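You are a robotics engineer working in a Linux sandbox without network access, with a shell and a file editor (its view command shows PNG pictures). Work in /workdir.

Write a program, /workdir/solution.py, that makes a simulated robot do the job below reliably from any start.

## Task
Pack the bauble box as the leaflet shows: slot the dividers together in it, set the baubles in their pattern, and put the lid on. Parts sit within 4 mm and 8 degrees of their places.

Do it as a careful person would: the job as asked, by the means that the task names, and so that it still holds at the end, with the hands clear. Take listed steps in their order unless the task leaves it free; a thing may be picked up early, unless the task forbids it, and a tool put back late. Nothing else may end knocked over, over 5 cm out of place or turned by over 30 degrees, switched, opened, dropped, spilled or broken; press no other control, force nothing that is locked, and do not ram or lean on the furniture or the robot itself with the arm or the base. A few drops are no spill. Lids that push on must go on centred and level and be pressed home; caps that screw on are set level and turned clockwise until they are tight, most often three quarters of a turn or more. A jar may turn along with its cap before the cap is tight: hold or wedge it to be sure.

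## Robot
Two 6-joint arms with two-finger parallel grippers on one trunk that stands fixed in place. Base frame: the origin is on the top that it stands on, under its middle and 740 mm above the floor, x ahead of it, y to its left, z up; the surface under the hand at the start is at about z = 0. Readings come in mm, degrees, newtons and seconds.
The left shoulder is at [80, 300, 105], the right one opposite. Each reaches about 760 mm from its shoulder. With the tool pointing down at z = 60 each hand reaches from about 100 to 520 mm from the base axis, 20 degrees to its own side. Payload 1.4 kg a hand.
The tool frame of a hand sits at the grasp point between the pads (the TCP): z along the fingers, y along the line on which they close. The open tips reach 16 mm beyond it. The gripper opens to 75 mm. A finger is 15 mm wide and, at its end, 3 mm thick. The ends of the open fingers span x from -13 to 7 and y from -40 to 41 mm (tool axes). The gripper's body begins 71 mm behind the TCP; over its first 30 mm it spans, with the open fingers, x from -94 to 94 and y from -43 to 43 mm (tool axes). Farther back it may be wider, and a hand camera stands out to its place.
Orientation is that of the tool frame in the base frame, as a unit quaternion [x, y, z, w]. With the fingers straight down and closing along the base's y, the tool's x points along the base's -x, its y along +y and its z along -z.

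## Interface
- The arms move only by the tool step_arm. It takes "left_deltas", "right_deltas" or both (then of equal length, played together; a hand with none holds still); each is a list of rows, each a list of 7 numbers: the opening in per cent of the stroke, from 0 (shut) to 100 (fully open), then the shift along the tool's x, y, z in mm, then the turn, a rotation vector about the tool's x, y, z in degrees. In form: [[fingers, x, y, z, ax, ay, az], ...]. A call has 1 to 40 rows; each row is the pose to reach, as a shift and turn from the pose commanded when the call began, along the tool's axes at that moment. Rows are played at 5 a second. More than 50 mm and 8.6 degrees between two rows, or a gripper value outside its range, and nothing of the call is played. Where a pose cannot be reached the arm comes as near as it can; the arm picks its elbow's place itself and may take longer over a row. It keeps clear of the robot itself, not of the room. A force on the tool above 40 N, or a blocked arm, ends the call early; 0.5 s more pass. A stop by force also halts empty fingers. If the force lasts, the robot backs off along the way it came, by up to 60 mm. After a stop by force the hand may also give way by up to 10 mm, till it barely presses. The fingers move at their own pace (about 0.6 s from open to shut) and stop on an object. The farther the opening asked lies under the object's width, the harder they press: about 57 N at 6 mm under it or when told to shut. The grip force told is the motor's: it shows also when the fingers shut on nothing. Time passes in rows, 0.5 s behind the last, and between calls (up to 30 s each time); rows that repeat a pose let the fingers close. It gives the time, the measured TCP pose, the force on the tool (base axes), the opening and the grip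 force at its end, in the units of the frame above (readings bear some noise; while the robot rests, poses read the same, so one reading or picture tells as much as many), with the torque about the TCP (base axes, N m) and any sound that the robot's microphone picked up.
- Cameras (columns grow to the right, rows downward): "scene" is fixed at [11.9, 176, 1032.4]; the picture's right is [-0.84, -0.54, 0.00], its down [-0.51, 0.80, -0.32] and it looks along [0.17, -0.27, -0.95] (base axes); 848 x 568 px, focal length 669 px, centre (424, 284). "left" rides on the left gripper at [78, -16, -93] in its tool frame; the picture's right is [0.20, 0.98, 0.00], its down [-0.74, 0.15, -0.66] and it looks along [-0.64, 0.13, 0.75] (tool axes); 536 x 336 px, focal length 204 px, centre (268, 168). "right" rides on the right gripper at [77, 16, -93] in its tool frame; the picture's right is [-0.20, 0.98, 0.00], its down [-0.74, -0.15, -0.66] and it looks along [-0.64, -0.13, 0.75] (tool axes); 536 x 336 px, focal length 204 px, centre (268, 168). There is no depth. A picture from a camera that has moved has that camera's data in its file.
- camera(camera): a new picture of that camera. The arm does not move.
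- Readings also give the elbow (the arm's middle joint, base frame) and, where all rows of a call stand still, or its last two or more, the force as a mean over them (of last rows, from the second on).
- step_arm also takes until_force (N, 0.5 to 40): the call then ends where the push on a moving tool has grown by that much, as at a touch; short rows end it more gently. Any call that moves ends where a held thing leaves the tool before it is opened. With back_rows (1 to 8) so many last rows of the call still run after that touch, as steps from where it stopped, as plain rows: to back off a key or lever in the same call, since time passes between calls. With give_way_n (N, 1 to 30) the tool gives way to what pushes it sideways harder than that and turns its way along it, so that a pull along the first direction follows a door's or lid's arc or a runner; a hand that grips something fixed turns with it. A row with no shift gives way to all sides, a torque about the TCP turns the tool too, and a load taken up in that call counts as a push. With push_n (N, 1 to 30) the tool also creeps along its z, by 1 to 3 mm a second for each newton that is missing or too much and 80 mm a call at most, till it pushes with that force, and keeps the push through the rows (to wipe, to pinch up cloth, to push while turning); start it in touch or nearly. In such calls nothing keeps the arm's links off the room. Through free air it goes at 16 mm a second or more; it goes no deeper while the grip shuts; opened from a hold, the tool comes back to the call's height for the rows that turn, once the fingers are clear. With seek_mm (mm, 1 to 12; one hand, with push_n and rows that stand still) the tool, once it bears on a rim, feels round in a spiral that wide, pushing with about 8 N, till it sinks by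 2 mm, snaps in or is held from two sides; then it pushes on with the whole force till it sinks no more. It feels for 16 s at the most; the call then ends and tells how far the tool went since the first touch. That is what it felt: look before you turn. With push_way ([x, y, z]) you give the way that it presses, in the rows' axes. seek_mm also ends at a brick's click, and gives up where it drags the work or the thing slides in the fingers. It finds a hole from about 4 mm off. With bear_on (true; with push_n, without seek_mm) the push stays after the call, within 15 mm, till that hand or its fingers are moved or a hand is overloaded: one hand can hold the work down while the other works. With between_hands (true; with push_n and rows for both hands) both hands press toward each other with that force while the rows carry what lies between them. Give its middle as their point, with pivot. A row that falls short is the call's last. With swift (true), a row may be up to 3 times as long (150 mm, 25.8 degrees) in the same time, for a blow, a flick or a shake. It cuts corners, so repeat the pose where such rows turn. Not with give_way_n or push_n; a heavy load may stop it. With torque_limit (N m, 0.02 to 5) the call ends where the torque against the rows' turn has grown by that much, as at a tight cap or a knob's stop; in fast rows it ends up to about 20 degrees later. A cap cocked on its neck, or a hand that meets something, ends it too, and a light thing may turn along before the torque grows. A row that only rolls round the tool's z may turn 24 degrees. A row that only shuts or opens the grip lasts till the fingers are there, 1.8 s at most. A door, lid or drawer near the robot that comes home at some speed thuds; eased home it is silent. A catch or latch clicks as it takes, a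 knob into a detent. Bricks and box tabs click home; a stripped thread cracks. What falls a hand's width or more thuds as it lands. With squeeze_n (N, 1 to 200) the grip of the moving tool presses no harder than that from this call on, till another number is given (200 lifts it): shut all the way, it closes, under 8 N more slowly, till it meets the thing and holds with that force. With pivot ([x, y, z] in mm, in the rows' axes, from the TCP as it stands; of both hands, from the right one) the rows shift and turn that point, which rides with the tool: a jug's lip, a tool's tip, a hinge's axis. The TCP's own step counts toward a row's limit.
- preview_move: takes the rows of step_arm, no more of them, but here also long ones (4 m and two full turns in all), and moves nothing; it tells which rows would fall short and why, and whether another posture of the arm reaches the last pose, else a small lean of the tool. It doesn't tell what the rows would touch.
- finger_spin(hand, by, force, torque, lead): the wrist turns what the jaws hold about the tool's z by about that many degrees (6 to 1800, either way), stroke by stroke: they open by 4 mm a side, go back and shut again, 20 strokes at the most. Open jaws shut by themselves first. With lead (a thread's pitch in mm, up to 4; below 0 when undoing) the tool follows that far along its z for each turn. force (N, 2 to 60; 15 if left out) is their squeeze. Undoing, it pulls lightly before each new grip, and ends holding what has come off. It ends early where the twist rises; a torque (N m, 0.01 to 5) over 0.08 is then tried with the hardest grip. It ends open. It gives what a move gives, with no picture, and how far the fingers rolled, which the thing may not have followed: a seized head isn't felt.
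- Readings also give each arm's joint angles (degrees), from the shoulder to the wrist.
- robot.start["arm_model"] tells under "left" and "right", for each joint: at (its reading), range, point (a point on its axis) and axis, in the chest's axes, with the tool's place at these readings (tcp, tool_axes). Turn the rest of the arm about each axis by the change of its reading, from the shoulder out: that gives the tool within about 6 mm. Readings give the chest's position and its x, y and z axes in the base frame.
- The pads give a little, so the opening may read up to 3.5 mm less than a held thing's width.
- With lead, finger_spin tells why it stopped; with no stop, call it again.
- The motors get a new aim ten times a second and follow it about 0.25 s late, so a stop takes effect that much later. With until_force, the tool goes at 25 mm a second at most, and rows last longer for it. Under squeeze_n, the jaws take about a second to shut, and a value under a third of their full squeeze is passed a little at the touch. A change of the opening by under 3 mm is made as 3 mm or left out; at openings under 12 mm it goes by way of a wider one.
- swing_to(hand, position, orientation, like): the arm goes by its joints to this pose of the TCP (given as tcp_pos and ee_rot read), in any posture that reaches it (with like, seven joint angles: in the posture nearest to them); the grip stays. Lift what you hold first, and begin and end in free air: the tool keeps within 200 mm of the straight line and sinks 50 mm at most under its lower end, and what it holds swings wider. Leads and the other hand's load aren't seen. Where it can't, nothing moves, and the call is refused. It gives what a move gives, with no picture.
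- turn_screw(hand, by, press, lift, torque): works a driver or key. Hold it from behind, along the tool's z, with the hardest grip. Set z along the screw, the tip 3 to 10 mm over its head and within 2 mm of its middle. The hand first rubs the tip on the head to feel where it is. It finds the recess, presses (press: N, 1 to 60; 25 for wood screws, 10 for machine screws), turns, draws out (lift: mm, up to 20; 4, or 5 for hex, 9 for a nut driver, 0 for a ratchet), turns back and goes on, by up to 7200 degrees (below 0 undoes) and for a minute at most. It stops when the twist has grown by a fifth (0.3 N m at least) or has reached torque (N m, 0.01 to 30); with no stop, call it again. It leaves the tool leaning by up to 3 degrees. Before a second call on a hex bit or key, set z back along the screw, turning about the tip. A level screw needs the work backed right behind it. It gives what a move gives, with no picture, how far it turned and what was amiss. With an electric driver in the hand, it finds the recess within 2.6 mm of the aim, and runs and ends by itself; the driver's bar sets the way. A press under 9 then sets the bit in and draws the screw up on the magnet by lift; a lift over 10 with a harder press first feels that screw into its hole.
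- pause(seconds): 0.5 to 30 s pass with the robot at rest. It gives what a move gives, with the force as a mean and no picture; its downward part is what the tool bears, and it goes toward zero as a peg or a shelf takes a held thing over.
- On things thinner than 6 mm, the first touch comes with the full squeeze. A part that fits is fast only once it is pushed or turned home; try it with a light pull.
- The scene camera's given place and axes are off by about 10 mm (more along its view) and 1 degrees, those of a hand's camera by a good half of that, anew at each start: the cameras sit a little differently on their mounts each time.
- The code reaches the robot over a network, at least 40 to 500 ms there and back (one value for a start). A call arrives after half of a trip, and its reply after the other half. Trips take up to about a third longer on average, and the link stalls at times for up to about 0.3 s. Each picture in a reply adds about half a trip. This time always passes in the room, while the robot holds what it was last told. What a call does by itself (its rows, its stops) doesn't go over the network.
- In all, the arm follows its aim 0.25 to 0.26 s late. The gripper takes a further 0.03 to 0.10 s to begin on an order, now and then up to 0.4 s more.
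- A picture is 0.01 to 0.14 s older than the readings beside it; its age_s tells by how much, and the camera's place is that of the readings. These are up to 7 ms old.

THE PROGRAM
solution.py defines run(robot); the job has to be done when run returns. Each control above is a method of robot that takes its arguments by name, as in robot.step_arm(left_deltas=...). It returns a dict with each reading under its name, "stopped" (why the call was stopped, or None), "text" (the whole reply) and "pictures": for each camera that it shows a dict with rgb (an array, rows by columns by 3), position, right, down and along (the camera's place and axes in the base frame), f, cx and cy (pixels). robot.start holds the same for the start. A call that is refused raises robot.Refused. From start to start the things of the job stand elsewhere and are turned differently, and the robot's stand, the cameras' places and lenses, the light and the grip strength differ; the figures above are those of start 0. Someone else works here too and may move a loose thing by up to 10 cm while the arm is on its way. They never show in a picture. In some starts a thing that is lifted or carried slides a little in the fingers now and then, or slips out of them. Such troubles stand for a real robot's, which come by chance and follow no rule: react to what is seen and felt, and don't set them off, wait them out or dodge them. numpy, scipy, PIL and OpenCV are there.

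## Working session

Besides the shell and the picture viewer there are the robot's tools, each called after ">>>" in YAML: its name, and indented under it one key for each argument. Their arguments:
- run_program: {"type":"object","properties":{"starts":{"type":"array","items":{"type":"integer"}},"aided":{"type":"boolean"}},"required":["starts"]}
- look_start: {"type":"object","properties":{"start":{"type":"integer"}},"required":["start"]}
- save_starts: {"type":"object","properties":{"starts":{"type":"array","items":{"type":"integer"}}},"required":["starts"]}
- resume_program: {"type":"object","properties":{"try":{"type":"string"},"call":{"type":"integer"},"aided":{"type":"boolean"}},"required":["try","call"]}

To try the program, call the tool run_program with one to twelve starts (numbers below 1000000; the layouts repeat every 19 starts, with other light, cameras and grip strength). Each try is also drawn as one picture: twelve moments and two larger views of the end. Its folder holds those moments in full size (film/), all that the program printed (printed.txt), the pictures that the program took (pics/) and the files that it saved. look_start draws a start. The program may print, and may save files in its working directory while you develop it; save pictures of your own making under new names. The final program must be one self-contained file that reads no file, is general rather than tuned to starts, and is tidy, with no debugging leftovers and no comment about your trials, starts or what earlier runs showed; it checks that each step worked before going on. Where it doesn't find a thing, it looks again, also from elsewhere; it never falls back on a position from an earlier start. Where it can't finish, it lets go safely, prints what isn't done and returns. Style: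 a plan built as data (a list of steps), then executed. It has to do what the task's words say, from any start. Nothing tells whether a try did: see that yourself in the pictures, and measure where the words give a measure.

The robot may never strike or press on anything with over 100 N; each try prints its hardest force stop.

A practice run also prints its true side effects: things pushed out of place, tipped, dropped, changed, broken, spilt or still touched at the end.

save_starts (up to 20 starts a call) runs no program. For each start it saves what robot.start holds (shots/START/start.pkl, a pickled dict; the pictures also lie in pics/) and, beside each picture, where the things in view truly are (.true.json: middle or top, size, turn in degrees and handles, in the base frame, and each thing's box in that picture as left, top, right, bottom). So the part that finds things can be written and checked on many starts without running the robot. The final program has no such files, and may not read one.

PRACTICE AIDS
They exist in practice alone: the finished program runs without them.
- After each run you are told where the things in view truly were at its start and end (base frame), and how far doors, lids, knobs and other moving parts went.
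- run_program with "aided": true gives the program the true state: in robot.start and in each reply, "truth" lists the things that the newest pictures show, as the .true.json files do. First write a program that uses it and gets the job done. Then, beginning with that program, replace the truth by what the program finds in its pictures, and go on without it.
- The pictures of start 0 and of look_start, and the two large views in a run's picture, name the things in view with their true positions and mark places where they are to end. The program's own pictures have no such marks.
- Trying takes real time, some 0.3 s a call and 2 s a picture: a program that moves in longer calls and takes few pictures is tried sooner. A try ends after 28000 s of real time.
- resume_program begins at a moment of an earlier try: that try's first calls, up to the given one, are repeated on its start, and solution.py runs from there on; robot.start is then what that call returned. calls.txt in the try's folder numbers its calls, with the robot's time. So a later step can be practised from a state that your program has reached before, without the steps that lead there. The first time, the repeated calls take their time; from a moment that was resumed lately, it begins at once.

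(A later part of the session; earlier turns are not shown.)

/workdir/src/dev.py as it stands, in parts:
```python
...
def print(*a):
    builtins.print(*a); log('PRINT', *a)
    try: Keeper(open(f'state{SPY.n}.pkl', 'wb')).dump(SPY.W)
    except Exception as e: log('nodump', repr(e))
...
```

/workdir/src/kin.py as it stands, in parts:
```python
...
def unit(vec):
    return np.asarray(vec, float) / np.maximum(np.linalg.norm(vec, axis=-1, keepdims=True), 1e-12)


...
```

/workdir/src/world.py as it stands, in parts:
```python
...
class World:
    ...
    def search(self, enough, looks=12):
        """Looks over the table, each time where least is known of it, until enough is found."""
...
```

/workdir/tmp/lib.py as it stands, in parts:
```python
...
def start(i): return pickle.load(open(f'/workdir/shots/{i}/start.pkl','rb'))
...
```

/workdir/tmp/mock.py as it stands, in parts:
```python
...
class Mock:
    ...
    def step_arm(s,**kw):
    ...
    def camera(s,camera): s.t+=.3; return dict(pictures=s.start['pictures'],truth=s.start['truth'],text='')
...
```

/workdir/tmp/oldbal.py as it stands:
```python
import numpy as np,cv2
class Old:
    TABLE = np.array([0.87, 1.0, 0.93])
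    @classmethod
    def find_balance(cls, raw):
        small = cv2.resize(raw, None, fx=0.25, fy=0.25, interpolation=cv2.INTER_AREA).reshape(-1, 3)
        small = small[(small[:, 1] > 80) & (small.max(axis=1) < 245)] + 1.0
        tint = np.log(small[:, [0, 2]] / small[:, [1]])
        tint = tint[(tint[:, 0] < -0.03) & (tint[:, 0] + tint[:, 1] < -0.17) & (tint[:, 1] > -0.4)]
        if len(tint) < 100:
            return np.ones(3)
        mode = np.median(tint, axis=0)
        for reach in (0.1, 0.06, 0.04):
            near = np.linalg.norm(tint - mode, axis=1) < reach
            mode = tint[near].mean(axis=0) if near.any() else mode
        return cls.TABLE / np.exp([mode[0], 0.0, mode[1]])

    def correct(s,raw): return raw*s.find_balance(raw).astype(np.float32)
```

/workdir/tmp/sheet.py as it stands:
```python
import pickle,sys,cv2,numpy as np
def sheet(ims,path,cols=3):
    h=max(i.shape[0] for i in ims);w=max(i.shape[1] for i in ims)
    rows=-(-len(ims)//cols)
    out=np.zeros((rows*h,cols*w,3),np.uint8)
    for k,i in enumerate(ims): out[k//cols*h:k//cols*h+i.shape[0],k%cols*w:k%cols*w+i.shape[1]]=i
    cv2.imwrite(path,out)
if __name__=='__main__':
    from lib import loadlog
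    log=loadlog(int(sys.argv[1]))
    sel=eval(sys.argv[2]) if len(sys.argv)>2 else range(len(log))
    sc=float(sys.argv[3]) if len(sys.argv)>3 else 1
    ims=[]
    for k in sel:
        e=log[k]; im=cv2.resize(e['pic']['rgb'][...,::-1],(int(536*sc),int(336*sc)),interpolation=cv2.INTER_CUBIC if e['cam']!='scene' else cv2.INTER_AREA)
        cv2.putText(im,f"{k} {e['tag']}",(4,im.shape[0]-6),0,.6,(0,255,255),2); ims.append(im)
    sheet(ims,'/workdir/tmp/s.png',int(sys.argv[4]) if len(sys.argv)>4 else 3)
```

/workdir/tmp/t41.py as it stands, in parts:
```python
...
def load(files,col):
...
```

```bash
cd /workdir && for x in "035_start1096 440 560" "035_start1047 555 610" "027_start45 695 860" "027_start38 385 425"; do set -- $x; echo "=== $1"; awk -v a=$2 -v b=$3 '$1>a && $1<b' runs/$1/dev.txt | cut -c1-170; done
```

```text
=== 035_start1096
 442.4 #259 p59      down [ 0.3 -0.4  0.1]
 452.4 #267 p62   sits False 24 ev 5.9 SLOT| est-true [-3.4 -0.4 -1. ] tilt 0/15
 452.4 #267 p62 STEP gold bauble at the fourth side EXC
 452.4 #267 p62 PRINT gold bauble at the fourth side: the gold bauble at the fourth side doesn't sit right
 456.1 #268 p62   recover None
 458.8 #270 p63     refit True [386.2 251.7  22.1] | est-true [-1.  -1.3 -1. ] tilt 17/15 raw 17 ev 2.57 1.00 0.73 0.93
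 458.8 #270 p63   inspect the gold bauble True [386.2 251.7  22.1] | est-true [-1.  -1.3 -1. ] tilt 17/15
 465.6 #272 p64     refit True [388.3 252.   22.6] | est-true [ 1.1 -1.  -0.5] tilt 17/15 raw 17 ev 2.57 0.72 0.86 0.81
 470.1 #275 p64       line come_down z 55 miss [ 0.  -0.2  4.6] [-0.4 -0.1 -0. ] F [0.2, -0.3, 3.8]
 471.9 #277 p64      down [ 0.1 -0.3  4.5]
 475.6 #279 p64   roll_back None
 477.5 #281 p65     refit True [388.3 252.   22.6] | est-true [ 5.5 -0.1  0.5] tilt 16/0 raw 16 ev 2.54 0.92 0.40 0.95
 477.5 #281 p65   inspect the gold bauble True [388.3 252.   22.6] | est-true [ 5.5 -0.1  0.5] tilt 16/0
 481.4 #283 p66     refit True [388.3 252.   22.6] | est-true [ 5.5 -0.1  0.5] tilt 15/0 raw 15 ev 4.83 0.67 0.47 0.84
 489.5 #290 p66      down [ 1.4 -0.2  2.5]
 492.9 #292 p66   roll_back None
 494.9 #294 p67     refit True [388.3 252.   22.6] | est-true [5.3 0.  0.4] tilt 19/0 raw 19 ev 2.38 0.92 0.36 0.90
 494.9 #294 p67   inspect the gold bauble True [388.3 252.   22.6] | est-true [5.3 0.  0.4] tilt 19/0
 498.2 #296 p68     refit True [382.1 251.8  22.4] | est-true [-0.9 -0.2  0.3] tilt 19/0 raw 19 ev 2.38 0.57 0.74 0.55
 501.7 #298 p68       line come_down z 55 miss [11.6 -2.1  7.9] [-2.5 -2.   1. ] F [1.6, -0.6, 4.1]
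 503.6 #300 p68      down [11.1 -2.1  7.4]
 507.0 #302 p68   roll_back None
 509.2 #304 p69     refit True [388.4 251.3  22.3] | est-true [-0.1  0.  -0.1] tilt 30/29 raw 30 ev 1.65 0.95 0.68 0.84
 514.4 #306 p70     refit True [389.1 249.7  22.3] | est-true [ 0.6 -1.5 -0.1] tilt 29/29 raw 29 ev 4.06 0.77 0.67 0.94
 514.4 #306 p70   inspect the gold bauble True [389.1 249.7  22.3] | est-true [ 0.6 -1.5 -0.1] tilt 29/29
 523.5 #309 p71     refit True [387.7 250.2  22.5] | est-true [-0.8 -1.1  0.1] tilt 29/29 raw 29 ev 4.06 0.50 0.90 0.60
 527.0 #311 p71       line come_down z 55 miss [ 1.  -0.1  3.5] [ 0.   0.1 -0. ] F [0.7, -0.3, 5.5]
 528.8 #313 p71      down [ 0.9 -0.1  3.5]
 533.1 #315 p71   roll_back None
 534.9 #317 p72   sits True 7 ev 2.6 SLOT| est-true [ 3.6 -0.4  0. ] tilt 0/5
 534.9 #317 p72 STEP gold bauble at the fourth side None
 538.0 #319 p73     refit True [359.3   5.1  29.9] | est-true [-2.7  1.1 -0.1] tilt 0/0 raw 0 ev 3.48 1.00 0.98 0.94
 538.0 #319 p73   inspect the red bauble True [359.3   5.1  29.9] | est-true [-2.7  1.1 -0.1] tilt 0/0
 543.4 #321 p74     refit True [361.5   4.1  29.9] | est-true [-0.5  0.1 -0.1] tilt 0/0 raw 1 ev 5.94 1.00 0.92 0.85
 545.8 #322 p74       line come_down z 78 miss [-0.4  0.5 -3.7] [-0.1  0.2 -0.1] F [2.6, -2.3, 2.4]
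 549.1 #325 p74      down [-0.4  0.1  0.7]
 551.5 #328 p75     held open 7.8 [ 3.2  0.7 36.2] | est-true [0.6 0.3 0.6] tilt 0/0 
 554.0 #329 p75   pick None left the red bauble cost 1 rel 10 open 7.8 [43.9 36.4 57.5 77.1 89.9  3.9]
 556.7 #331 p76     held open 7.8 [ 3.6 -0.1 36.4] | est-true [-0.1 -0.8 -0.1] tilt 1/1 
 556.7 #331 p76   over True [  9.9  -9.9 114.4  66.8  90.7   0.9]
=== 035_start1047
 558.5 #309 p78      down [-0.5 -0.6 -0. ]
 569.0 #317 p81   sits False 29 ev 7.0 SLOT| est-true [-4.4 -2.9 -1. ] tilt 0/16
 569.0 #317 p81 STEP red bauble in the second corner EXC
 569.0 #317 p81 PRINT red bauble in the second corner: the red bauble in the second corner doesn't sit right
 574.9 #318 p81   recover None
 577.8 #320 p82     refit True [275.  160.6  22.3] | est-true [-0.3  0.1 -0.8] tilt 17/16 raw 17 ev 3.15 0.95 0.86 0.81
 577.8 #320 p82   inspect the red bauble True [275.  160.6  22.3] | est-true [-0.3  0.1 -0.8] tilt 17/16
 582.9 #322 p83     refit False [275.  160.6  22.3] | est-true [-0.3  0.1 -0.8] tilt 17/16 raw 17 ev 3.15 0.42 0.52 0.50
 586.8 #324 p83       line come_down z 55 miss [ 0.5 -0.2  4.2] [ 0.1 -0.  -0. ] F [0.2, -0.7, 7.1]
 588.9 #326 p83      down [ 0.6 -0.5  4.3]
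 592.8 #328 p83   roll_back None
 596.0 #330 p84     refit True [270.8 157.1  22.2] | est-true [-0.2  0.1  0.2] tilt 0/0 raw 1 ev 2.89 1.00 0.80 0.88
 596.0 #330 p84   inspect the red bauble True [270.8 157.1  22.2] | est-true [-0.2  0.1  0.2] tilt 0/0
 599.0 #332 p85   sits True 2 ev 3.8 SLOT| est-true [0.6 1.1 0. ] tilt 0/0
 599.0 #332 p85 STEP red bauble in the second corner None
 602.2 #334 p86     refit True [361.1 -53.5  29.7] | est-true [ 1.1 -0.5 -0.3] tilt 0/0 raw 1 ev 3.48 1.00 1.00 0.99
 602.2 #334 p86   inspect the red bauble True [361.1 -53.5  29.7] | est-true [ 1.1 -0.5 -0.3] tilt 0/0
 607.5 #336 p87     refit True [363.3 -53.7  29.2] | est-true [ 3.3 -0.7 -0.8] tilt 0/0 raw 1 ev 5.56 1.00 0.93 0.85
=== 027_start45
 698.4 #441 p94      down [-0.7 -0.5 -0.3]
 705.7 #446 p95     box [408.3 124.3  -2.7] yaw 173.0 tilt 0.5 lanes 1.7 ([415.0, 121.0, 27.0], -8.0)
 707.7 #448 p96     box [408.2 123.6  -3.2] yaw 173.0 tilt 0.5 lanes 1.7 ([415.0, 121.0, 27.0], -8.0)
 709.5 #450 p97     box [409.4 125.   -0.5] yaw 172.8 tilt 0.4 lanes 1.7 ([415.0, 121.0, 27.0], -8.0)
 709.5 #450 p97   sits False 1 ev 5.2 SLOT| est-true [-6.1 -4.   0. ] tilt 0/21
 709.5 #450 p97 STEP red bauble in the first corner EXC
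 709.5 #450 p97 PRINT red bauble in the first corner: the red bauble in the first corner doesn't sit right
 713.6 #451 p97   recover None
 716.7 #453 p98     refit True [357.   84.4  22. ] | est-true [-8.3  0.4 -3.8] tilt 104/21 raw 104 ev 0.30 1.00 0.27 0.59
 723.0 #455 p99     refit False [357.   84.4  22. ] | est-true [-8.3  0.4 -3.8] tilt 104/21 raw 104 ev 0.30 0.42 0.52 0.55
 725.2 #457 p100     refit True [357.   84.4  22. ] | est-true [-8.8 -0.2 -1.1] tilt 50/21 raw 50 ev 2.63 0.52 0.48 0.66
 725.2 #457 p100   inspect the red bauble True [357.   84.4  22. ] | est-true [-8.8 -0.2 -1.1] tilt 50/21
 728.0 #459 p101     refit False [357.   84.4  22. ] | est-true [-8.8 -0.2 -1.1] tilt 50/21 raw 50 ev 2.63 0.60 0.33 0.75
 732.0 #462 p101      down [ 0.1  0.8 -0.2]
 736.0 #464 p101   roll_back None
 738.7 #466 p102     refit True [357.   84.4  22. ] | est-true [-6.9  1.3 -1.1] tilt 50/24 raw 50 ev 3.35 0.63 0.39 0.84
 738.7 #466 p102   inspect the red bauble True [357.   84.4  22. ] | est-true [-6.9  1.3 -1.1] tilt 50/24
 742.0 #468 p103     refit False [357.   84.4  22. ] | est-true [-6.9  1.3 -1.1] tilt 50/24 raw 50 ev 3.35 0.50 0.17 0.76
 746.8 #472 p103      down [-1.1  0.5 -0.2]
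 750.6 #474 p103   roll_back None
 753.1 #476 p104     refit True [357.   84.4  22. ] | est-true [-5.9  1.3 -1.1] tilt 51/26 raw 51 ev 3.28 0.68 0.37 0.85
 753.1 #476 p104   inspect the red bauble True [357.   84.4  22. ] | est-true [-5.9  1.3 -1.1] tilt 51/26
 756.5 #478 p105     refit False [357.   84.4  22. ] | est-true [-5.9  1.3 -1.1] tilt 51/26 raw 51 ev 3.28 0.50 0.20 0.77
 762.1 #483 p105      down [ 0.  -0.8  1. ]
 766.3 #485 p105   roll_back None
 768.8 #487 p106     refit True [357.   84.4  22. ] | est-true [-4.1  0.5 -1. ] tilt 48/27 raw 48 ev 3.35 0.70 0.50 0.79
 768.8 #487 p106   inspect the red bauble True [357.   84.4  22. ] | est-true [-4.1  0.5 -1. ] tilt 48/27
 774.1 #489 p107     refit True [363.8  86.2  22.4] | est-true [ 2.7  2.3 -0.6] tilt 48/27 raw 48 ev 3.35 0.55 0.58 0.61
 779.6 #494 p107      down [0.7 0.3 3.1]
 783.4 #496 p107   roll_back None
 785.7 #498 p108     box [412.2 121.4  -0.2] yaw 172.0 tilt 0.1 lanes 1.7 ([410.0, 119.0, 27.0], -9.0)
 788.4 #500 p109     box [412.9 121.4  -0.1] yaw 171.8 tilt 0.2 lanes 1.7 ([410.0, 119.0, 27.0], -9.0)
 791.4 #502 p110     box [412.5 122.1  -0.2] yaw 171.9 tilt 0.4 lanes 1.7 ([410.0, 119.0, 27.0], -9.0)
 791.4 #502 p110   sits False 48 ev 3.3 SLOT| est-true [-6.8 -5.1  0. ] tilt 0/28
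 791.4 #502 p110 STEP red bauble in the first corner EXC
 791.4 #502 p110 PRINT red bauble in the first corner: the red bauble in the first corner doesn't sit right
 797.3 #504 p110   recover None
 800.2 #506 p111     refit True [365.   84.9  22.2] | est-true [ 3.1  0.8 -0.1] tilt 29/28 raw 29 ev 2.39 1.00 0.68 0.85
 800.2 #506 p111   inspect the red bauble True [365.   84.9  22.2] | est-true [ 3.1  0.8 -0.1] tilt 29/28
 804.1 #508 p112     refit False [365.   84.9  22.2] | est-true [ 3.1  0.8 -0.1] tilt 29/28 raw 29 ev 2.39 0.48 0.52 0.53
 809.5 #513 p112       line come_down z 55 miss [ 1.1 -0.8  3.6] [-0.  -0.3 -0.2] F [-2.2, 1.4, 3.2]
 811.2 #515 p112      down [ 1.3 -1.4  3.9]
 815.0 #517 p112   roll_back None
 818.9 #519 p113     refit True [359.2  79.7  22.2] | est-true [3.2 2.7 0.2] tilt 0/0 raw 3 ev 2.77 0.62 0.59 0.86
 818.9 #519 p113   inspect the red bauble True [359.2  79.7  22.2] | est-true [3.2 2.7 0.2] tilt 0/0
 821.1 #521 p114     box [412.6 122.3   0.8] yaw 172.0 tilt 0.1 lanes 1.7 ([410.0, 119.0, 27.0], -9.0)
 821.1 #521 p114   sits True 9 ev 3.1 SLOT| est-true [0.2 2.9 0. ] tilt 0/0
 821.1 #521 p114 STEP red bauble in the first corner None
 824.0 #523 p115     refit True [ 302.6 -119.9   30.1] | est-true [ 5.7  0.5 -0.4] tilt 33/30 raw 33 ev 2.48 1.00 0.87 0.84
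 824.0 #523 p115   inspect the red bauble True [ 302.6 -119.9   30.1] | est-true [ 5.7  0.5 -0.4] tilt 33/30
 829.3 #525 p116     dimple [235.  -60.4  30. ] [240.  -58.4  30. ]
 841.0 #529 p117     refit True [ 295.1 -119.8   29.8] | est-true [-1.8  0.7 -0.7] tilt 32/30 raw 32 ev 5.00 1.00 0.63 0.87
 848.6 #536 p117      down [1.2 0.9 0.6]
 850.7 #539 p118     held open 36.0 [-0.4 -0.8  7.1] | est-true [-2.6  1.2  0.8] tilt 32/28 
 853.0 #540 p118   pick None right the red bauble cost 10 rel 7 open 36.0 [ 35.6  -5.4 117.8  52.6  70.4 -51.6]
 855.3 #542 p119     held open 36.0 [ 0.3 -0.2  7.4] | est-true [-3.3  0.6 -1.6] tilt 3/3 
 858.7 #544 p119      down [ 0.2 -0.5  1.2]
=== 027_start38
 395.6 #274 p66   sits False 29 ev 5.0 SLOT| est-true [ 2.  -4.6 -1. ] tilt 0/19
 395.6 #274 p66 STEP gold bauble at the fourth side EXC
 395.6 #274 p66 PRINT gold bauble at the fourth side: the gold bauble at the fourth side doesn't sit right
 399.4 #275 p66   recover None
 402.1 #277 p67     refit True [ 275.8 -129.7   20.8] | est-true [ 1.4 -2.1 -2.6] tilt 31/19 raw 31 ev 2.70 1.00 0.53 0.88
 402.1 #277 p67   inspect the gold bauble True [ 275.8 -129.7   20.8] | est-true [ 1.4 -2.1 -2.6] tilt 31/19
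 406.0 #279 p68     refit False [ 275.8 -129.7   20.8] | est-true [ 1.4 -2.1 -2.6] tilt 31/19 raw 31 ev 2.70 0.43 0.85 0.45
 409.0 #281 p68       line come_down z 53 miss [3.9 1.6 5.7] [ 0.4 -0.9 -0.1] F [-0.9, 0.1, 6.1]
 410.5 #283 p68      down [4.  2.3 5.6]
 414.6 #285 p68   roll_back None
 418.2 #287 p69     refit True [ 275.7 -132.8   22.6] | est-true [0.7 0.2 0.6] tilt 0/0 raw 4 ev 2.41 1.00 0.57 0.82
 418.2 #287 p69   inspect the gold bauble True [ 275.7 -132.8   22.6] | est-true [0.7 0.2 0.6] tilt 0/0
 420.8 #289 p70   sits True 5 ev 2.4 SLOT| est-true [1.  2.4 0. ] tilt 0/0
 420.8 #289 p70 STEP gold bauble at the fourth side None
 423.1 #291 p71     refit True [ 362.  -264.9   30.2] | est-true [-1.   0.1  0.2] tilt 0/0 raw 0 ev 3.14 1.00 1.00 0.95
 423.1 #291 p71   inspect the red bauble True [ 362.  -264.9   30.2] | est-true [-1.   0.1  0.2] tilt 0/0
```

```bash
cd /workdir/tmp && cat > t120.py <<'EOF'
import re,glob,numpy as np
rows=[]
for d in sorted(glob.glob('/workdir/runs/0[23][0-9]_start*')):
    if int(d.split('/')[-1][:3])<27: continue
    try: L=open(d+'/dev.txt').read().split('\n')
    except: continue
    pick=held=down=over=None
    for l in L:
        if ' pick None' in l and 'bauble' in l: pick=l
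        if ' held ' in l: held=l
        if ' over True' in l: over=l
        if ' down ' in l: down=l
        if ' sits ' in l and ' ev ' in l and pick and over and down:
            f=lambda s:[float(x) for x in s.split()]
            try:
                m=re.search(r'open (\S+) \[(.*?)\] \| est-true \[(.*?)\] tilt (\d+)/(\d+)',held)
                dn=f(re.search(r'\[(.*?)\]',down).group(1))
                s=re.search(r'sits (\w+) .*est-true \[(.*?)\] tilt \d+/(\d+)',l)
                p=re.search(r'None (\w+) the (\w+) bauble cost (\d+) rel (\d+)',pick)
                q=f(re.search(r'\[(.*?)\]',over).group(1))
                rows.append(dict(run=d.split('/')[-1],call=int(re.search(r'#(\d+)',down).group(1)),arm=p[1],col=p[2],rel=int(p[4]),op=float(m[1]),ih=f(m[2]),e=f(m[3]),t=int(m[5]),dn=dn,fin=f(s[2]),ft=int(s[3]),q=q))
            except Exception as ex: pass
            pick=None
print(len(rows))
np.set_printoptions(precision=1,suppress=True,linewidth=200)
for r in rows:
    if r['ft']>3: print(r)
import pickle; pickle.dump(rows,open('rows.pkl','wb'))
ok=[r for r in rows if r['ft']<=3]
z=np.array([1+r['dn'][2]-r['e'][2] for r in ok]); print('height at release',np.percentile(z,[1,5,25,50,75,95,99]))
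print('bad',[round(1+r['dn'][2]-r['e'][2],1) for r in rows if r['ft']>3])
print('tilt in hand',np.percentile([r['t'] for r in ok],[25,50,75,95,99]))
print('final err',np.percentile([np.hypot(*r['fin'][:2]) for r in ok],[25,50,75,95,99,100]))
EOF
python3 t120.py
```

```text
316
{'run': '027_start38', 'call': 265, 'arm': 'right', 'col': 'gold', 'rel': 20, 'op': 8.1, 'ih': [7.0, -0.1, 35.0], 'e': [-0.1, -0.5, 0.9], 't': 2, 'dn': [-0.1, -0.4, -0.3], 'fin': [2.0, -4.6, -1.0], 'ft': 19, 'q': [37.7, -7.5, 113.2, 55.8, 90.1, 4.2]}
{'run': '027_start39', 'call': 343, 'arm': 'left', 'col': 'red', 'rel': 26, 'op': 8.2, 'ih': [13.5, 0.3, 34.3], 'e': [0.9, -0.4, 0.1], 't': 4, 'dn': [0.3, 0.2, 1.2], 'fin': [-4.6, 0.7, -1.0], 'ft': 17, 'q': [27.2, -0.6, 108.3, 47.3, 89.1, 0.1]}
{'run': '027_start45', 'call': 441, 'arm': 'right', 'col': 'red', 'rel': 21, 'op': 8.2, 'ih': [12.2, -0.2, 35.1], 'e': [-2.7, 5.1, -1.8], 't': 2, 'dn': [-0.7, -0.5, -0.3], 'fin': [-6.1, -4.0, 0.0], 'ft': 21, 'q': [53.9, 39.6, 52.4, 67.3, 90.3, 1.3]}
{'run': '027_start46', 'call': 409, 'arm': 'left', 'col': 'red', 'rel': 31, 'op': 7.7, 'ih': [16.0, 0.3, 33.7], 'e': [1.1, -0.6, 1.3], 't': 3, 'dn': [-0.3, 0.3, -0.7], 'fin': [-2.8, -1.4, -1.0], 'ft': 16, 'q': [18.8, -1.2, 110.0, 41.5, 92.9, 4.2]}
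{'run': '027_start47', 'call': 400, 'arm': 'left', 'col': 'red', 'rel': 25, 'op': 7.4, 'ih': [10.3, 0.6, 34.8], 'e': [0.1, 0.7, 0.1], 't': 2, 'dn': [-0.7, 0.4, -0.4], 'fin': [-1.8, 3.3, -1.0], 'ft': 17, 'q': [32.4, -4.2, 110.7, 49.0, 87.6, -3.9]}
{'run': '035_start1037', 'call': 396, 'arm': 'right', 'col': 'red', 'rel': 15, 'op': 7.4, 'ih': [6.5, -0.2, 35.1], 'e': [0.2, -1.3, -0.1], 't': 0, 'dn': [-0.2, -0.8, 0.1], 'fin': [-4.8, -2.6, -1.0], 'ft': 18, 'q': [52.0, 13.4, 90.3, 60.8, 88.2, -3.4]}
{'run': '035_start1047', 'call': 309, 'arm': 'left', 'col': 'red', 'rel': 15, 'op': 7.5, 'ih': [6.4, -0.2, 35.5], 'e': [0.7, -0.9, 0.8], 't': 0, 'dn': [-0.5, -0.6, -0.0], 'fin': [-4.4, -2.9, -1.0], 'ft': 16, 'q': [33.6, -7.4, 112.3, 61.2, 89.0, -2.9]}
{'run': '035_start1096', 'call': 259, 'arm': 'left', 'col': 'gold', 'rel': 26, 'op': 7.6, 'ih': [12.4, 0.3, 34.8], 'e': [-0.1, -0.0, 1.2], 't': 3, 'dn': [0.3, -0.4, 0.1], 'fin': [-3.4, -0.4, -1.0], 'ft': 15, 'q': [8.2, -1.9, 108.6, 48.7, 89.5, -0.2]}
height at release [-2.  -1.   0.2  0.7  1.3  2.   2.8]
bad [-0.2, 2.1, 2.5, -1.0, 0.5, 1.2, 0.2, -0.1]
tilt in hand [0. 1. 1. 2. 5.]
final err [0.8 1.1 1.6 2.5 3.4 3.9]
```

```bash
cd /workdir/tmp && cat > t121.py <<'EOF'
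from lib import *
rows=pickle.load(open('rows.pkl','rb'))
def moves(run):
    f=open(f'/workdir/runs/{run}/moves.pkl','rb'); out={}
    try:
        while True:
            m=pickle.load(f); out[m[0]]=m
    except EOFError: pass
    return out
cache={}
stat=[]
for r in rows:
    M=cache.setdefault(r['run'],None) or moves(r['run']); cache[r['run']]=M
    a=r['arm']; c=r['call']
    p0=np.array(M[c][4][a+'_tcp_pos']); R=Rotation.from_quat(M[c][4][a+'_ee_rot']).as_matrix()
    X=unit(R[:,0]*[1,1,0]); Y=unit(R[:,1]*[1,1,0])
    k=c+1; seq=[]
    while k in M and len(M[k][3].get(a+'_deltas',[]))==1:
        d=np.array(M[k][4][a+'_tcp_pos'])-p0; seq.append((round(d@X,1),round(d@Y,1),round(d[2],1),M[k][4][a+'_opening'])); k+=1
    lean=-np.array(r['fin'])
    # previous calls
    prev=[(len(M[j][3].get(a+'_deltas',[])),np.round(np.array(M[j][4][a+'_tcp_pos'])-p0,1).tolist()) for j in (c-2,c-1) if j in M]
    stat.append((r['ft']>3,seq[-1][:3] if seq else (0,0,0),M[c][4][a+'_grasp_force'],lean@X,lean@Y,r['rel']))
    if r['ft']>3: print(r['run'],a,'rel',r['rel'],'lean X %.1f Y %.1f'%(lean@X,lean@Y),[tuple(map(float,s)) for s in seq],'F',M[c][4][a+'_force'],M[c][4][a+'_grasp_force'],prev)
ok=[s for s in stat if not s[0]]
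print(np.percentile([s[1] for s in ok],[1,10,50,90,99],axis=0))
print('grip',np.percentile([s[2] for s in ok],[1,10,50,90,99]))
print('X',np.percentile([s[3] for s in ok],[1,10,50,90,99]),'Y',np.percentile([s[4] for s in ok],[1,10,50,90,99]))
print('rel',np.bincount([s[5]//5 for s in stat]))
EOF
python3 t121.py
```

```text
027_start38 right rel 20 lean X -0.9 Y 4.9 [(0.0, -0.2, 0.2, 7.6), (-0.0, -0.1, 0.2, 17.6)] F [-0.8, 0.2, 3.8] 13.8 [(4, [1.0, 0.7, 42.2]), (5, [1.1, 0.7, 9.8])]
027_start39 left rel 26 lean X -4.4 Y 1.4 [(-0.2, 0.8, 0.1, 7.5), (-0.2, 0.9, 0.1, 17.3)] F [-0.7, 0.1, 1.7] 12.4 [(3, [-0.3, 0.1, 38.7]), (5, [-1.0, -1.2, 7.5])]
027_start45 right rel 21 lean X -6.9 Y -2.3 [(-0.4, 1.5, -0.3, 8.2), (-0.5, 1.9, 0.8, 18.2)] F [-1.6, -2.6, -0.9] 7.7 [(1, [-0.2, -0.1, 7.6]), (3, [-0.2, 0.1, -0.5])]
027_start46 left rel 31 lean X -2.5 Y 1.9 [(0.0, -0.3, -0.3, 7.7), (0.0, -0.5, -0.3, 17.6)] F [0.7, -1.6, -1.0] 33.4 [(5, [0.1, 0.0, 8.9]), (3, [0.0, 0.6, -0.6])]
027_start47 left rel 25 lean X -3.4 Y -1.6 [(-0.0, 0.1, 0.2, 7.4), (-0.0, 0.3, 0.2, 18.4)] F [-0.5, -0.3, 2.0] 36.2 [(1, [0.5, 0.4, 43.1]), (5, [0.8, -0.8, 9.3])]
035_start1037 right rel 15 lean X -4.8 Y -2.6 [(0.1, -0.6, 0.3, 18.3)] F [1.2, 1.1, 3.8] 27.2 [(1, [1.8, -1.5, 39.5]), (5, [1.5, -0.6, 9.4])]
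035_start1047 left rel 15 lean X -1.6 Y 5.0 [(0.1, 0.2, -0.5, 17.4)] F [-0.1, -0.5, 3.6] 24.9 [(1, [0.6, 0.3, 41.2]), (5, [-0.8, -0.1, 9.3])]
035_start1096 left rel 26 lean X -3.3 Y 0.8 [(0.1, -0.8, -0.1, 17.7)] F [-0.3, -0.1, -0.4] 13.3 [(5, [0.2, 0.0, 8.9]), (3, [0.3, -0.8, -0.5])]
[[-0.89 -1.39 -1.88]
 [-0.3  -0.5  -0.5 ]
 [-0.    0.1   0.1 ]
 [ 0.3   0.7   0.33]
 [ 1.29  1.29  0.6 ]]
grip [ 7.91 10.57 18.5  35.4  40.7 ]
X [-2.76 -1.39  0.18  1.54  2.92] Y [-1.75 -1.01  0.01  1.01  1.89]
rel [  0   0  22 174  87  28   5]
```

```bash
cd /workdir/tmp && cat >> t121.py <<'EOF'
print('----')
F=[]
for r in rows:
    M=cache[r['run']]; a=r['arm']; c=r['call']
    # the first call that ends at the bottom
    j=c
    while abs(M[j-1][4][a+'_tcp_pos'][2]-M[c][4][a+'_tcp_pos'][2])<4 if j-1 in M else False: j-=1
    F.append((r['ft']>3,M[j][4][a+'_force'][2]-M[j-1][4][a+'_force'][2] if j-1 in M else 0,M[c][4][a+'_force'][2],c-j,1+r['dn'][2]-r['e'][2],r['t'],r['op']))
F=np.array(F)
print(F[F[:,0]>0]); print(np.percentile(F[F[:,0]==0],[5,25,50,75,95],axis=0))
EOF
python3 t121.py | sed -n '/----/,$p'
```

```text
----
[[ 1.   2.6  3.8  0.  -0.2  2.   8.1]
 [ 1.   0.   1.7  0.   2.1  4.   8.2]
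 [ 1.   0.5 -0.9  1.   2.5  2.   8.2]
 [ 1.   0.4 -1.   1.  -1.   3.   7.7]
 [ 1.  -0.8  2.   0.   0.5  2.   7.4]
 [ 1.   1.9  3.8  0.   1.2  0.   7.4]
 [ 1.   2.2  3.6  0.   0.2  0.   7.5]
 [ 1.   2.  -0.4  1.  -0.1  3.   7.6]]
[[ 0.   -1.   -0.9   0.   -1.    0.    7.4 ]
 [ 0.    0.5   1.08  0.    0.2   0.    7.6 ]
 [ 0.    1.6   2.2   0.    0.7   1.    7.8 ]
 [ 0.    3.    3.1   0.    1.3   1.    8.  ]
 [ 0.    5.46  4.26  2.    2.    2.    8.16]]
```

```bash
cd /workdir && sed -n '305,314p' runs/035_start1047/calls.txt | cut -c1-200; sed -n '256,263p' runs/035_start1096/calls.txt | cut -c1-200; cd tmp; python3 t66.py 3547 307 312 2>&1 | cut -c1-250; cat t66.py; ls ../runs | grep -E "^35" 
```

```text
305 553.1 s step_arm
306 554.1 s step_arm
307 555.2 s step_arm
308 557.0 s step_arm
309 558.5 s step_arm
310 559.5 s step_arm
311 561.1 s step_arm
312 563.6 s step_arm
313 564.0 s camera
314 566.1 s step_arm
256 438.3 s step_arm
257 440.1 s step_arm
258 441.4 s step_arm
259 442.4 s step_arm
260 443.4 s step_arm
261 444.9 s step_arm
262 447.9 s step_arm
263 448.1 s camera
307 555.2 do/come_down       l 1 [ 0.  -4.7  1.3 -7.7 -0.5 -1.9  0.6] tcp [270.6 159.7  98.6] F [ 1.2  0.8 -2.5] 7.5 
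308 557.0 do/come_down       l 5 [ 0.  14.9 -0.7 38.6  0.2  1.9 -0.3] tcp [269.2 159.3  66.7] F [0.6 1.1 1.4] 7.5 
309 558.5 do/come_down       l 3 [ 0.   2.9  1.7  9.6  0.2 -0.  -0.2] tcp [270.  159.4  57.4] F [-0.1 -0.5  3.6] 7.5 
310 559.5 do                 l 1 [24.  -3.1 -0.  -4.5 -0.1 -0.5 -0.1] tcp [270.  159.6  56.9] F [-0.5  0.  -0.8] 17.4 
311 561.1 do                 l 4 [ 24.   -9.3   0.6 -30.   -0.2  -0.7   0. ] tcp [270.8 159.2  83.6] F [-0.3 -0.6 -2.7] 17.4 
312 563.6 do/sits            l 8 [ 24.  -44.7 -19.7   1.6   2.7  25.3  38. ] tcp [292.  117.6  99.9] F [-3.   3.4 -1.2] 17.4 
from lib import *
run,a,b=map(int,sys.argv[1:4])
M=loadlog(run,'moves')
for n,name,tag,kw,r in M:
    if a<=n<=b:
        side=kw.get('hand') or ('left' if 'left_deltas' in kw else 'right')
        rows=kw.get(side+'_deltas',[[0]*7])
        print(n,f"{r['t']:.1f}",tag[-18:].ljust(18),side[0],len(rows),np.array(rows[-1]).round(1),'tcp',np.array(r[side+'_tcp_pos']),'F',np.array(r[side+'_force']),r[side+'_opening'], np.delete(r[side+'_joint angles'],2) if len(sys.argv)>4 else '')
3511_l
3518_l
3522_l
3526_l
3528_l
3531_l
3537_l
3547_l
3551_l
3568_l
3582_l
3596_l
```

```bash
cd /workdir && cp solution.py tmp/solution_dev_035.py && cat > src/rel.py <<'EOF'
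import json, pickle, numpy as np
def run(robot):
    V = json.load(open('/workdir/tmp/variant.json'))
    f = open(f"/workdir/runs/{V['try']}/moves.pkl", 'rb'); M = {}
    try:
        while True:
            m = pickle.load(f); M[m[0]] = m
    except EOFError: pass
    c = V['call']; side = 'left' if 'left_deltas' in M[c + 1][3] else 'right'; key = side + '_deltas'
    p0 = np.array(robot.start[side + '_tcp_pos'])
    def show(tag):
        r = robot.camera(camera=side)
        T = [t for t in r['truth'] if 'bauble' in t['name'] and 'box' not in t['name']]
        t = min(T, key=lambda t: np.linalg.norm(np.array(t['centre'][:2]) - p0[:2]))
        print(tag, t['name'], t['centre'], t['tilt'], r.get(side + '_tcp_pos'), r.get(side + '_opening'))
    def step(rows, **k):
        r = robot.step_arm(**{key: rows}, **k); print('   tcp', np.round(np.array(r[side + '_tcp_pos']) - p0, 1), r[side + '_force'], r[side + '_opening'])
    show('before')
    for item in V['do']:
        if item == 'look': show('look')
        elif isinstance(item, int): step(M[c + item][3][key])
        else: step(item)
EOF
cp src/rel.py solution.py; echo '{"try":"035_start1047","call":309,"do":[1,"look",2,"look"]}' > tmp/variant.json
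```

```text
(no output)
```

>>> resume_program:
  try: "035_start1047"
  call: 309
  aided: true

```text
start 1047: the program ran to its end; ended at 563 s after 5 calls; force stops 0; side effects: none; picture: runs/036_start1047/film.png
truly, at the start (base frame, mm): bauble box middle [325.0, 198.0, 27.0], turned -97.0 degrees; red divider middle [415.0, 497.0, 26.0], turned -91.0 degrees; red divider middle [463.0, 496.0, 26.0], turned -91.0 degrees; green divider middle [418.0, -50.0, 26.0], turned -87.0 degrees; green divider middle [466.0, -47.0, 26.0], turned -87.0 degrees; silver bauble middle [155.0, -77.0, 21.0], turned -117.0 degrees; gold bauble middle [142.0, 0.0, 21.0], turned -52.0 degrees; gold bauble middle [154.0, 93.0, 21.0], turned -5.0 degrees; gold bauble middle [364.0, -117.0, 33.0], turned -87.0 degrees; gold bauble middle [294.0, 7.0, 33.0], turned -87.0 degrees; red bauble middle [298.0, -57.0, 33.0], turned -87.0 degrees; red bauble middle [433.0, 104.0, 17.0], turned -90.0 degrees; red bauble middle [302.0, -121.0, 33.0], turned -87.0 degrees; red bauble middle [360.0, -53.0, 33.0], turned -87.0 degrees; window lid middle [276.0, 543.0, 37.0], turned 51.0 degrees; box leaflet middle [613.0, 208.0, 133.0], turned -89.0 degrees
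truly, at the end (base frame, mm): bauble box middle [324.0, 199.0, 27.0], turned -97.0 degrees; red divider middle [347.0, 197.0, 24.0], turned -97.0 degrees; red divider middle [301.0, 202.0, 24.0], turned -97.0 degrees; green divider middle [321.0, 176.0, 24.0], turned -7.0 degrees; green divider middle [327.0, 222.0, 24.0], turned -7.0 degrees; silver bauble middle [325.0, 199.0, 25.0], turned -64.0 degrees; gold bauble middle [320.0, 154.0, 25.0], turned -8.0 degrees; gold bauble middle [330.0, 246.0, 25.0], turned 37.0 degrees; gold bauble middle [371.0, 193.0, 25.0], turned -55.0 degrees; gold bauble middle [278.0, 204.0, 25.0], turned -64.0 degrees; red bauble middle [271.0, 158.0, 25.0], turned -77.0 degrees; red bauble middle [282.0, 252.0, 25.0], turned 84.0 degrees; red bauble middle [302.0, -121.0, 33.0], turned -87.0 degrees; red bauble middle [360.0, -53.0, 33.0], turned -87.0 degrees; window lid middle [276.0, 543.0, 37.0], turned 51.0 degrees; parts board middle [346.0, -54.0, 8.0], turned -87.0 degrees
before red bauble [271.0, 158.0, 25.0] 0 None None
   tcp [ 0.   0.2 -0.5] [0.0, -0.1, -0.4] 17.4
look red bauble [271.0, 158.0, 25.0] 1 None None
   tcp [ 0.4 -0.2 25.7] [-0.4, -0.2, -2.6] 17.4
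look red bauble [271.0, 158.0, 25.0] 0 None None
```

```bash
cd /workdir && sed -i "s/^    show('before')$//" src/rel.py && cp src/rel.py solution.py; echo '{"try":"035_start1047","call":309,"do":[1,2,"look",3,"look"]}' > tmp/variant.json
```

```text
(no output)
```

>>> resume_program:
  try: "035_start1047"
  call: 309
  aided: true

```text
start 1047: the program ran to its end; ended at 565 s after 5 calls; force stops 0; side effects: none; picture: runs/037_start1047/film.png
truly, at the start (base frame, mm): bauble box middle [325.0, 198.0, 27.0], turned -97.0 degrees; red divider middle [415.0, 497.0, 26.0], turned -91.0 degrees; red divider middle [463.0, 496.0, 26.0], turned -91.0 degrees; green divider middle [418.0, -50.0, 26.0], turned -87.0 degrees; green divider middle [466.0, -47.0, 26.0], turned -87.0 degrees; silver bauble middle [155.0, -77.0, 21.0], turned -117.0 degrees; gold bauble middle [142.0, 0.0, 21.0], turned -52.0 degrees; gold bauble middle [154.0, 93.0, 21.0], turned -5.0 degrees; gold bauble middle [364.0, -117.0, 33.0], turned -87.0 degrees; gold bauble middle [294.0, 7.0, 33.0], turned -87.0 degrees; red bauble middle [298.0, -57.0, 33.0], turned -87.0 degrees; red bauble middle [433.0, 104.0, 17.0], turned -90.0 degrees; red bauble middle [302.0, -121.0, 33.0], turned -87.0 degrees; red bauble middle [360.0, -53.0, 33.0], turned -87.0 degrees; window lid middle [276.0, 543.0, 37.0], turned 51.0 degrees; box leaflet middle [613.0, 208.0, 133.0], turned -89.0 degrees
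truly, at the end (base frame, mm): bauble box middle [324.0, 199.0, 27.0], turned -97.0 degrees; red divider middle [347.0, 197.0, 24.0], turned -97.0 degrees; red divider middle [301.0, 202.0, 24.0], turned -97.0 degrees; green divider middle [321.0, 176.0, 24.0], turned -7.0 degrees; green divider middle [327.0, 222.0, 24.0], turned -7.0 degrees; silver bauble middle [325.0, 199.0, 25.0], turned -64.0 degrees; gold bauble middle [320.0, 154.0, 25.0], turned -8.0 degrees; gold bauble middle [330.0, 246.0, 25.0], turned 37.0 degrees; gold bauble middle [371.0, 193.0, 25.0], turned -55.0 degrees; gold bauble middle [278.0, 204.0, 25.0], turned -64.0 degrees; red bauble middle [276.0, 161.0, 26.0], turned -76.0 degrees; red bauble middle [282.0, 252.0, 25.0], turned 84.0 degrees; red bauble middle [302.0, -121.0, 33.0], turned -87.0 degrees; red bauble middle [360.0, -53.0, 33.0], turned -87.0 degrees; window lid middle [276.0, 543.0, 37.0], turned 51.0 degrees; parts board middle [346.0, -54.0, 8.0], turned -87.0 degrees
   tcp [ 0.   0.2 -0.5] [-1.0, -0.5, -1.2] 17.4
   tcp [ 0.7 -0.3 26.3] [-1.0, -0.9, -2.5] 17.4
look red bauble [276.0, 161.0, 26.0] 16 None None
   tcp [ 21.8 -41.7  42.8] [-3.4, 5.6, -2.7] 17.4
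look red bauble [276.0, 161.0, 26.0] 16 None None
```

```bash
cd /workdir && echo '{"try":"035_start1047","call":309,"do":[1,"look","look",2,"look"]}' > tmp/variant.json
```

```text
(no output)
```

>>> resume_program:
  try: "035_start1047"
  call: 309
  aided: true

```text
start 1047: the program ran to its end; ended at 563 s after 5 calls; force stops 0; side effects: none; picture: runs/038_start1047/film.png
truly, at the start (base frame, mm): bauble box middle [325.0, 198.0, 27.0], turned -97.0 degrees; red divider middle [415.0, 497.0, 26.0], turned -91.0 degrees; red divider middle [463.0, 496.0, 26.0], turned -91.0 degrees; green divider middle [418.0, -50.0, 26.0], turned -87.0 degrees; green divider middle [466.0, -47.0, 26.0], turned -87.0 degrees; silver bauble middle [155.0, -77.0, 21.0], turned -117.0 degrees; gold bauble middle [142.0, 0.0, 21.0], turned -52.0 degrees; gold bauble middle [154.0, 93.0, 21.0], turned -5.0 degrees; gold bauble middle [364.0, -117.0, 33.0], turned -87.0 degrees; gold bauble middle [294.0, 7.0, 33.0], turned -87.0 degrees; red bauble middle [298.0, -57.0, 33.0], turned -87.0 degrees; red bauble middle [433.0, 104.0, 17.0], turned -90.0 degrees; red bauble middle [302.0, -121.0, 33.0], turned -87.0 degrees; red bauble middle [360.0, -53.0, 33.0], turned -87.0 degrees; window lid middle [276.0, 543.0, 37.0], turned 51.0 degrees; box leaflet middle [613.0, 208.0, 133.0], turned -89.0 degrees
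truly, at the end (base frame, mm): bauble box middle [324.0, 199.0, 27.0], turned -97.0 degrees; red divider middle [347.0, 197.0, 24.0], turned -97.0 degrees; red divider middle [301.0, 202.0, 24.0], turned -97.0 degrees; green divider middle [321.0, 176.0, 24.0], turned -7.0 degrees; green divider middle [327.0, 222.0, 24.0], turned -7.0 degrees; silver bauble middle [325.0, 199.0, 25.0], turned -64.0 degrees; gold bauble middle [320.0, 154.0, 25.0], turned -8.0 degrees; gold bauble middle [330.0, 246.0, 25.0], turned 37.0 degrees; gold bauble middle [371.0, 193.0, 25.0], turned -55.0 degrees; gold bauble middle [278.0, 204.0, 25.0], turned -64.0 degrees; red bauble middle [271.0, 158.0, 25.0], turned -77.0 degrees; red bauble middle [282.0, 252.0, 25.0], turned 84.0 degrees; red bauble middle [302.0, -121.0, 33.0], turned -87.0 degrees; red bauble middle [360.0, -53.0, 33.0], turned -87.0 degrees; window lid middle [276.0, 543.0, 37.0], turned 51.0 degrees; parts board middle [346.0, -54.0, 8.0], turned -87.0 degrees
   tcp [ 0.   0.2 -0.5] [-1.0, -0.5, -1.2] 17.4
look red bauble [271.0, 158.0, 25.0] 1 None None
look red bauble [270.0, 158.0, 25.0] 1 None None
   tcp [ 0.6 -0.2 26. ] [-1.2, -0.7, -2.3] 17.4
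look red bauble [271.0, 158.0, 25.0] 0 None None
```

```bash
cd /workdir && ls runs/038_start1047/pics runs/036_start1047/pics | tail -20; python3 -c "
import cv2,glob,numpy as np
fs=sorted(glob.glob('runs/036_start1047/pics/*left.png'))[-3:]+sorted(glob.glob('runs/037_start1047/pics/*left.png'))[-2:-1]
print(fs)
ims=[cv2.resize(cv2.imread(f)[80:220,190:350],None,fx=5,fy=5,interpolation=cv2.INTER_CUBIC) for f in fs]
cv2.imwrite('tmp/s.png',np.vstack([np.hstack(ims[:2]),np.hstack(ims[2:])]))"
```

```text
runs/036_start1047/pics:
352_left.json
352_left.png
354_left.json
354_left.png
356_left.json
356_left.png

runs/038_start1047/pics:
354_left.json
354_left.png
355_left.json
355_left.png
357_left.json
357_left.png
['runs/036_start1047/pics/352_left.png', 'runs/036_start1047/pics/354_left.png', 'runs/036_start1047/pics/356_left.png', 'runs/037_start1047/pics/355_left.png']
```

View /workdir/tmp/s.png

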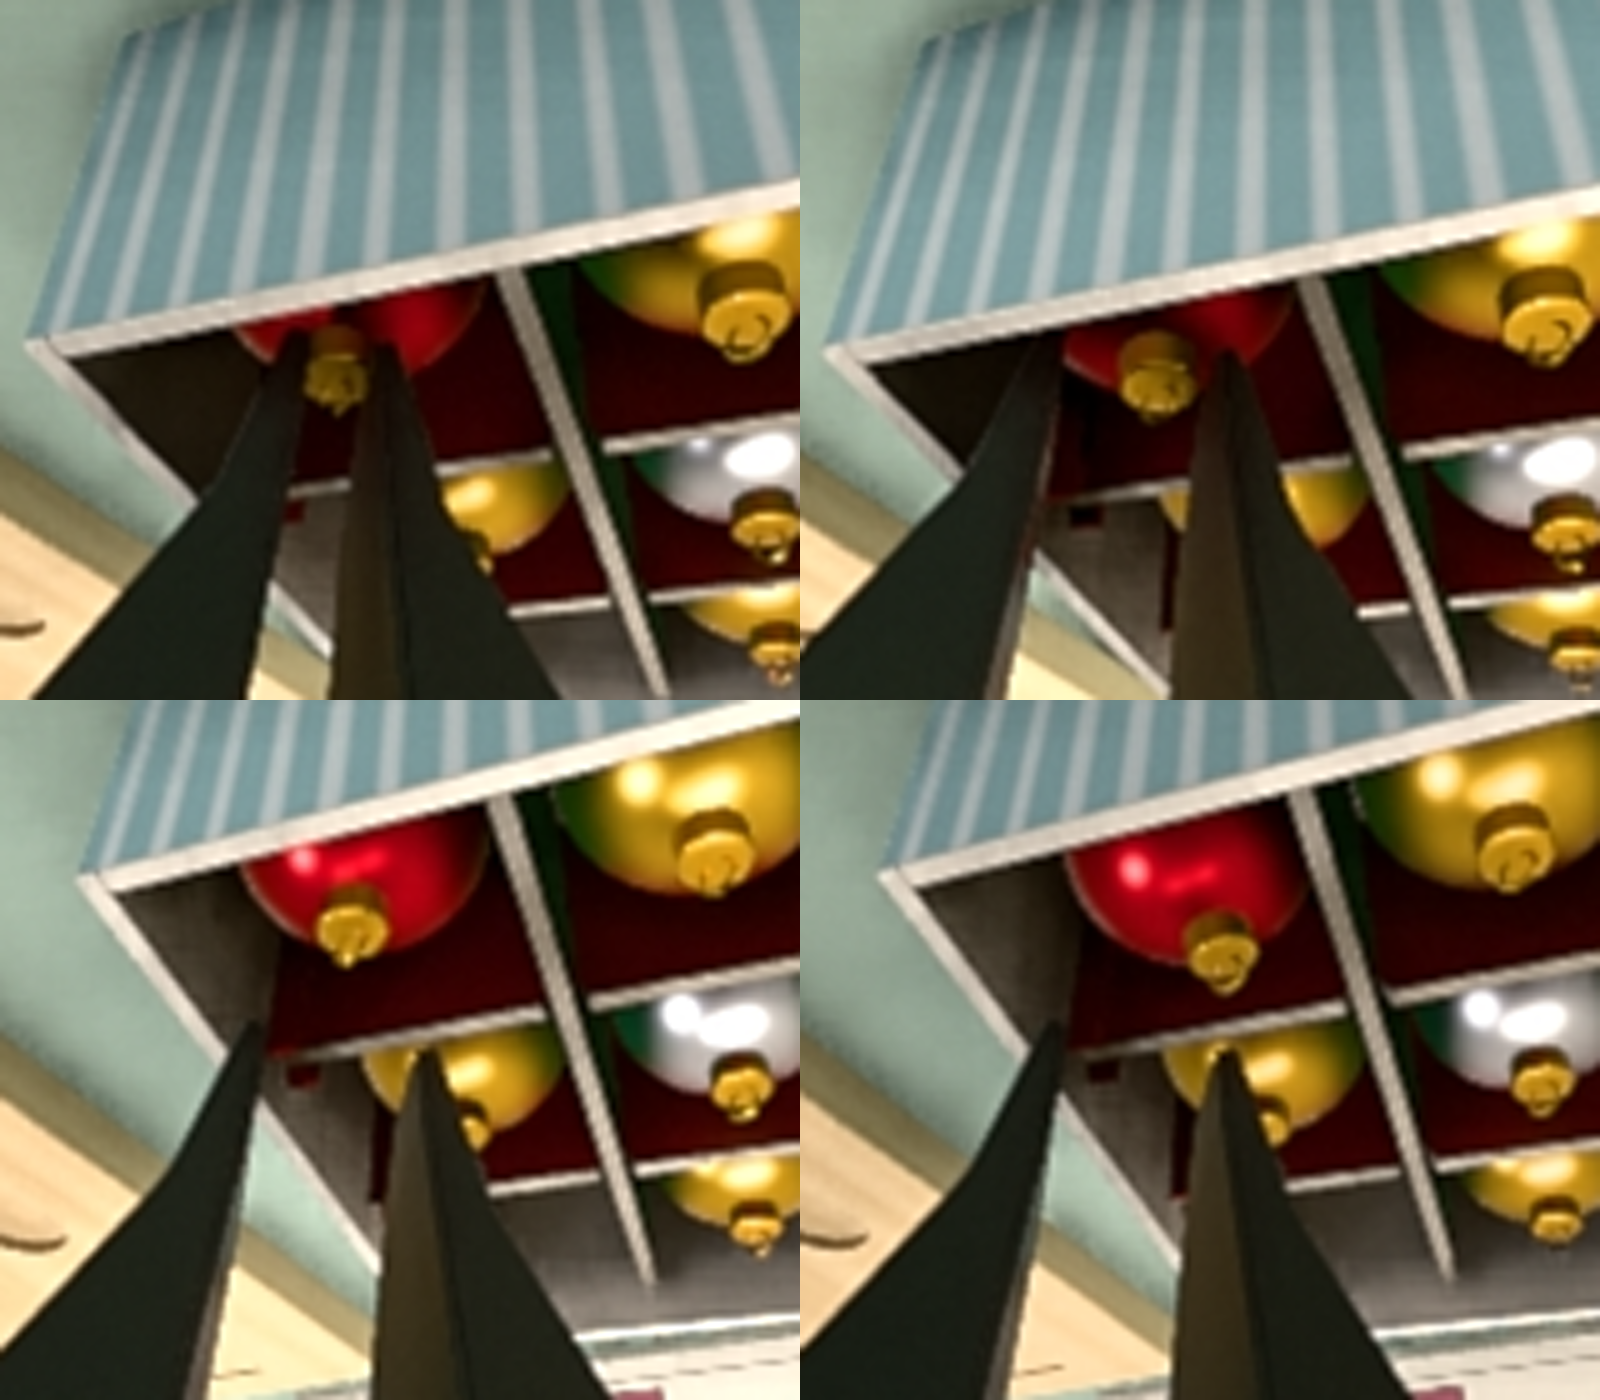

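```bash
cd /workdir && echo '{"try":"035_start1047","call":309,"do":[1,[[24,0,0,0,0,0,0]],2,"look"]}' > tmp/variant.json
```

```text
(no output)
```

>>> resume_program:
  try: "035_start1047"
  call: 309
  aided: true

```text
start 1047: the program ran to its end; ended at 563 s after 4 calls; force stops 0; side effects: none; picture: runs/039_start1047/film.png
truly, at the start (base frame, mm): bauble box middle [325.0, 198.0, 27.0], turned -97.0 degrees; red divider middle [415.0, 497.0, 26.0], turned -91.0 degrees; red divider middle [463.0, 496.0, 26.0], turned -91.0 degrees; green divider middle [418.0, -50.0, 26.0], turned -87.0 degrees; green divider middle [466.0, -47.0, 26.0], turned -87.0 degrees; silver bauble middle [155.0, -77.0, 21.0], turned -117.0 degrees; gold bauble middle [142.0, 0.0, 21.0], turned -52.0 degrees; gold bauble middle [154.0, 93.0, 21.0], turned -5.0 degrees; gold bauble middle [364.0, -117.0, 33.0], turned -87.0 degrees; gold bauble middle [294.0, 7.0, 33.0], turned -87.0 degrees; red bauble middle [298.0, -57.0, 33.0], turned -87.0 degrees; red bauble middle [433.0, 104.0, 17.0], turned -90.0 degrees; red bauble middle [302.0, -121.0, 33.0], turned -87.0 degrees; red bauble middle [360.0, -53.0, 33.0], turned -87.0 degrees; window lid middle [276.0, 543.0, 37.0], turned 51.0 degrees; box leaflet middle [613.0, 208.0, 133.0], turned -89.0 degrees
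truly, at the end (base frame, mm): bauble box middle [324.0, 199.0, 27.0], turned -97.0 degrees; red divider middle [347.0, 197.0, 24.0], turned -97.0 degrees; red divider middle [301.0, 202.0, 24.0], turned -97.0 degrees; green divider middle [321.0, 176.0, 24.0], turned -7.0 degrees; green divider middle [327.0, 222.0, 24.0], turned -7.0 degrees; silver bauble middle [325.0, 199.0, 25.0], turned -64.0 degrees; gold bauble middle [320.0, 154.0, 25.0], turned -8.0 degrees; gold bauble middle [330.0, 246.0, 25.0], turned 37.0 degrees; gold bauble middle [371.0, 193.0, 25.0], turned -55.0 degrees; gold bauble middle [278.0, 204.0, 25.0], turned -64.0 degrees; red bauble middle [271.0, 158.0, 25.0], turned -77.0 degrees; red bauble middle [282.0, 252.0, 25.0], turned 84.0 degrees; red bauble middle [302.0, -121.0, 33.0], turned -87.0 degrees; red bauble middle [360.0, -53.0, 33.0], turned -87.0 degrees; window lid middle [276.0, 543.0, 37.0], turned 51.0 degrees; parts board middle [346.0, -54.0, 8.0], turned -87.0 degrees
   tcp [ 0.   0.2 -0.5] [-1.0, -0.5, -1.2] 17.4
   tcp [ 0.   0.2 -0.5] [-0.8, -0.2, -0.6] 17.4
   tcp [ 0.8 -0.3 25.9] [-0.7, -1.2, -2.3] 17.4
look red bauble [271.0, 158.0, 25.0] 0 None None
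```

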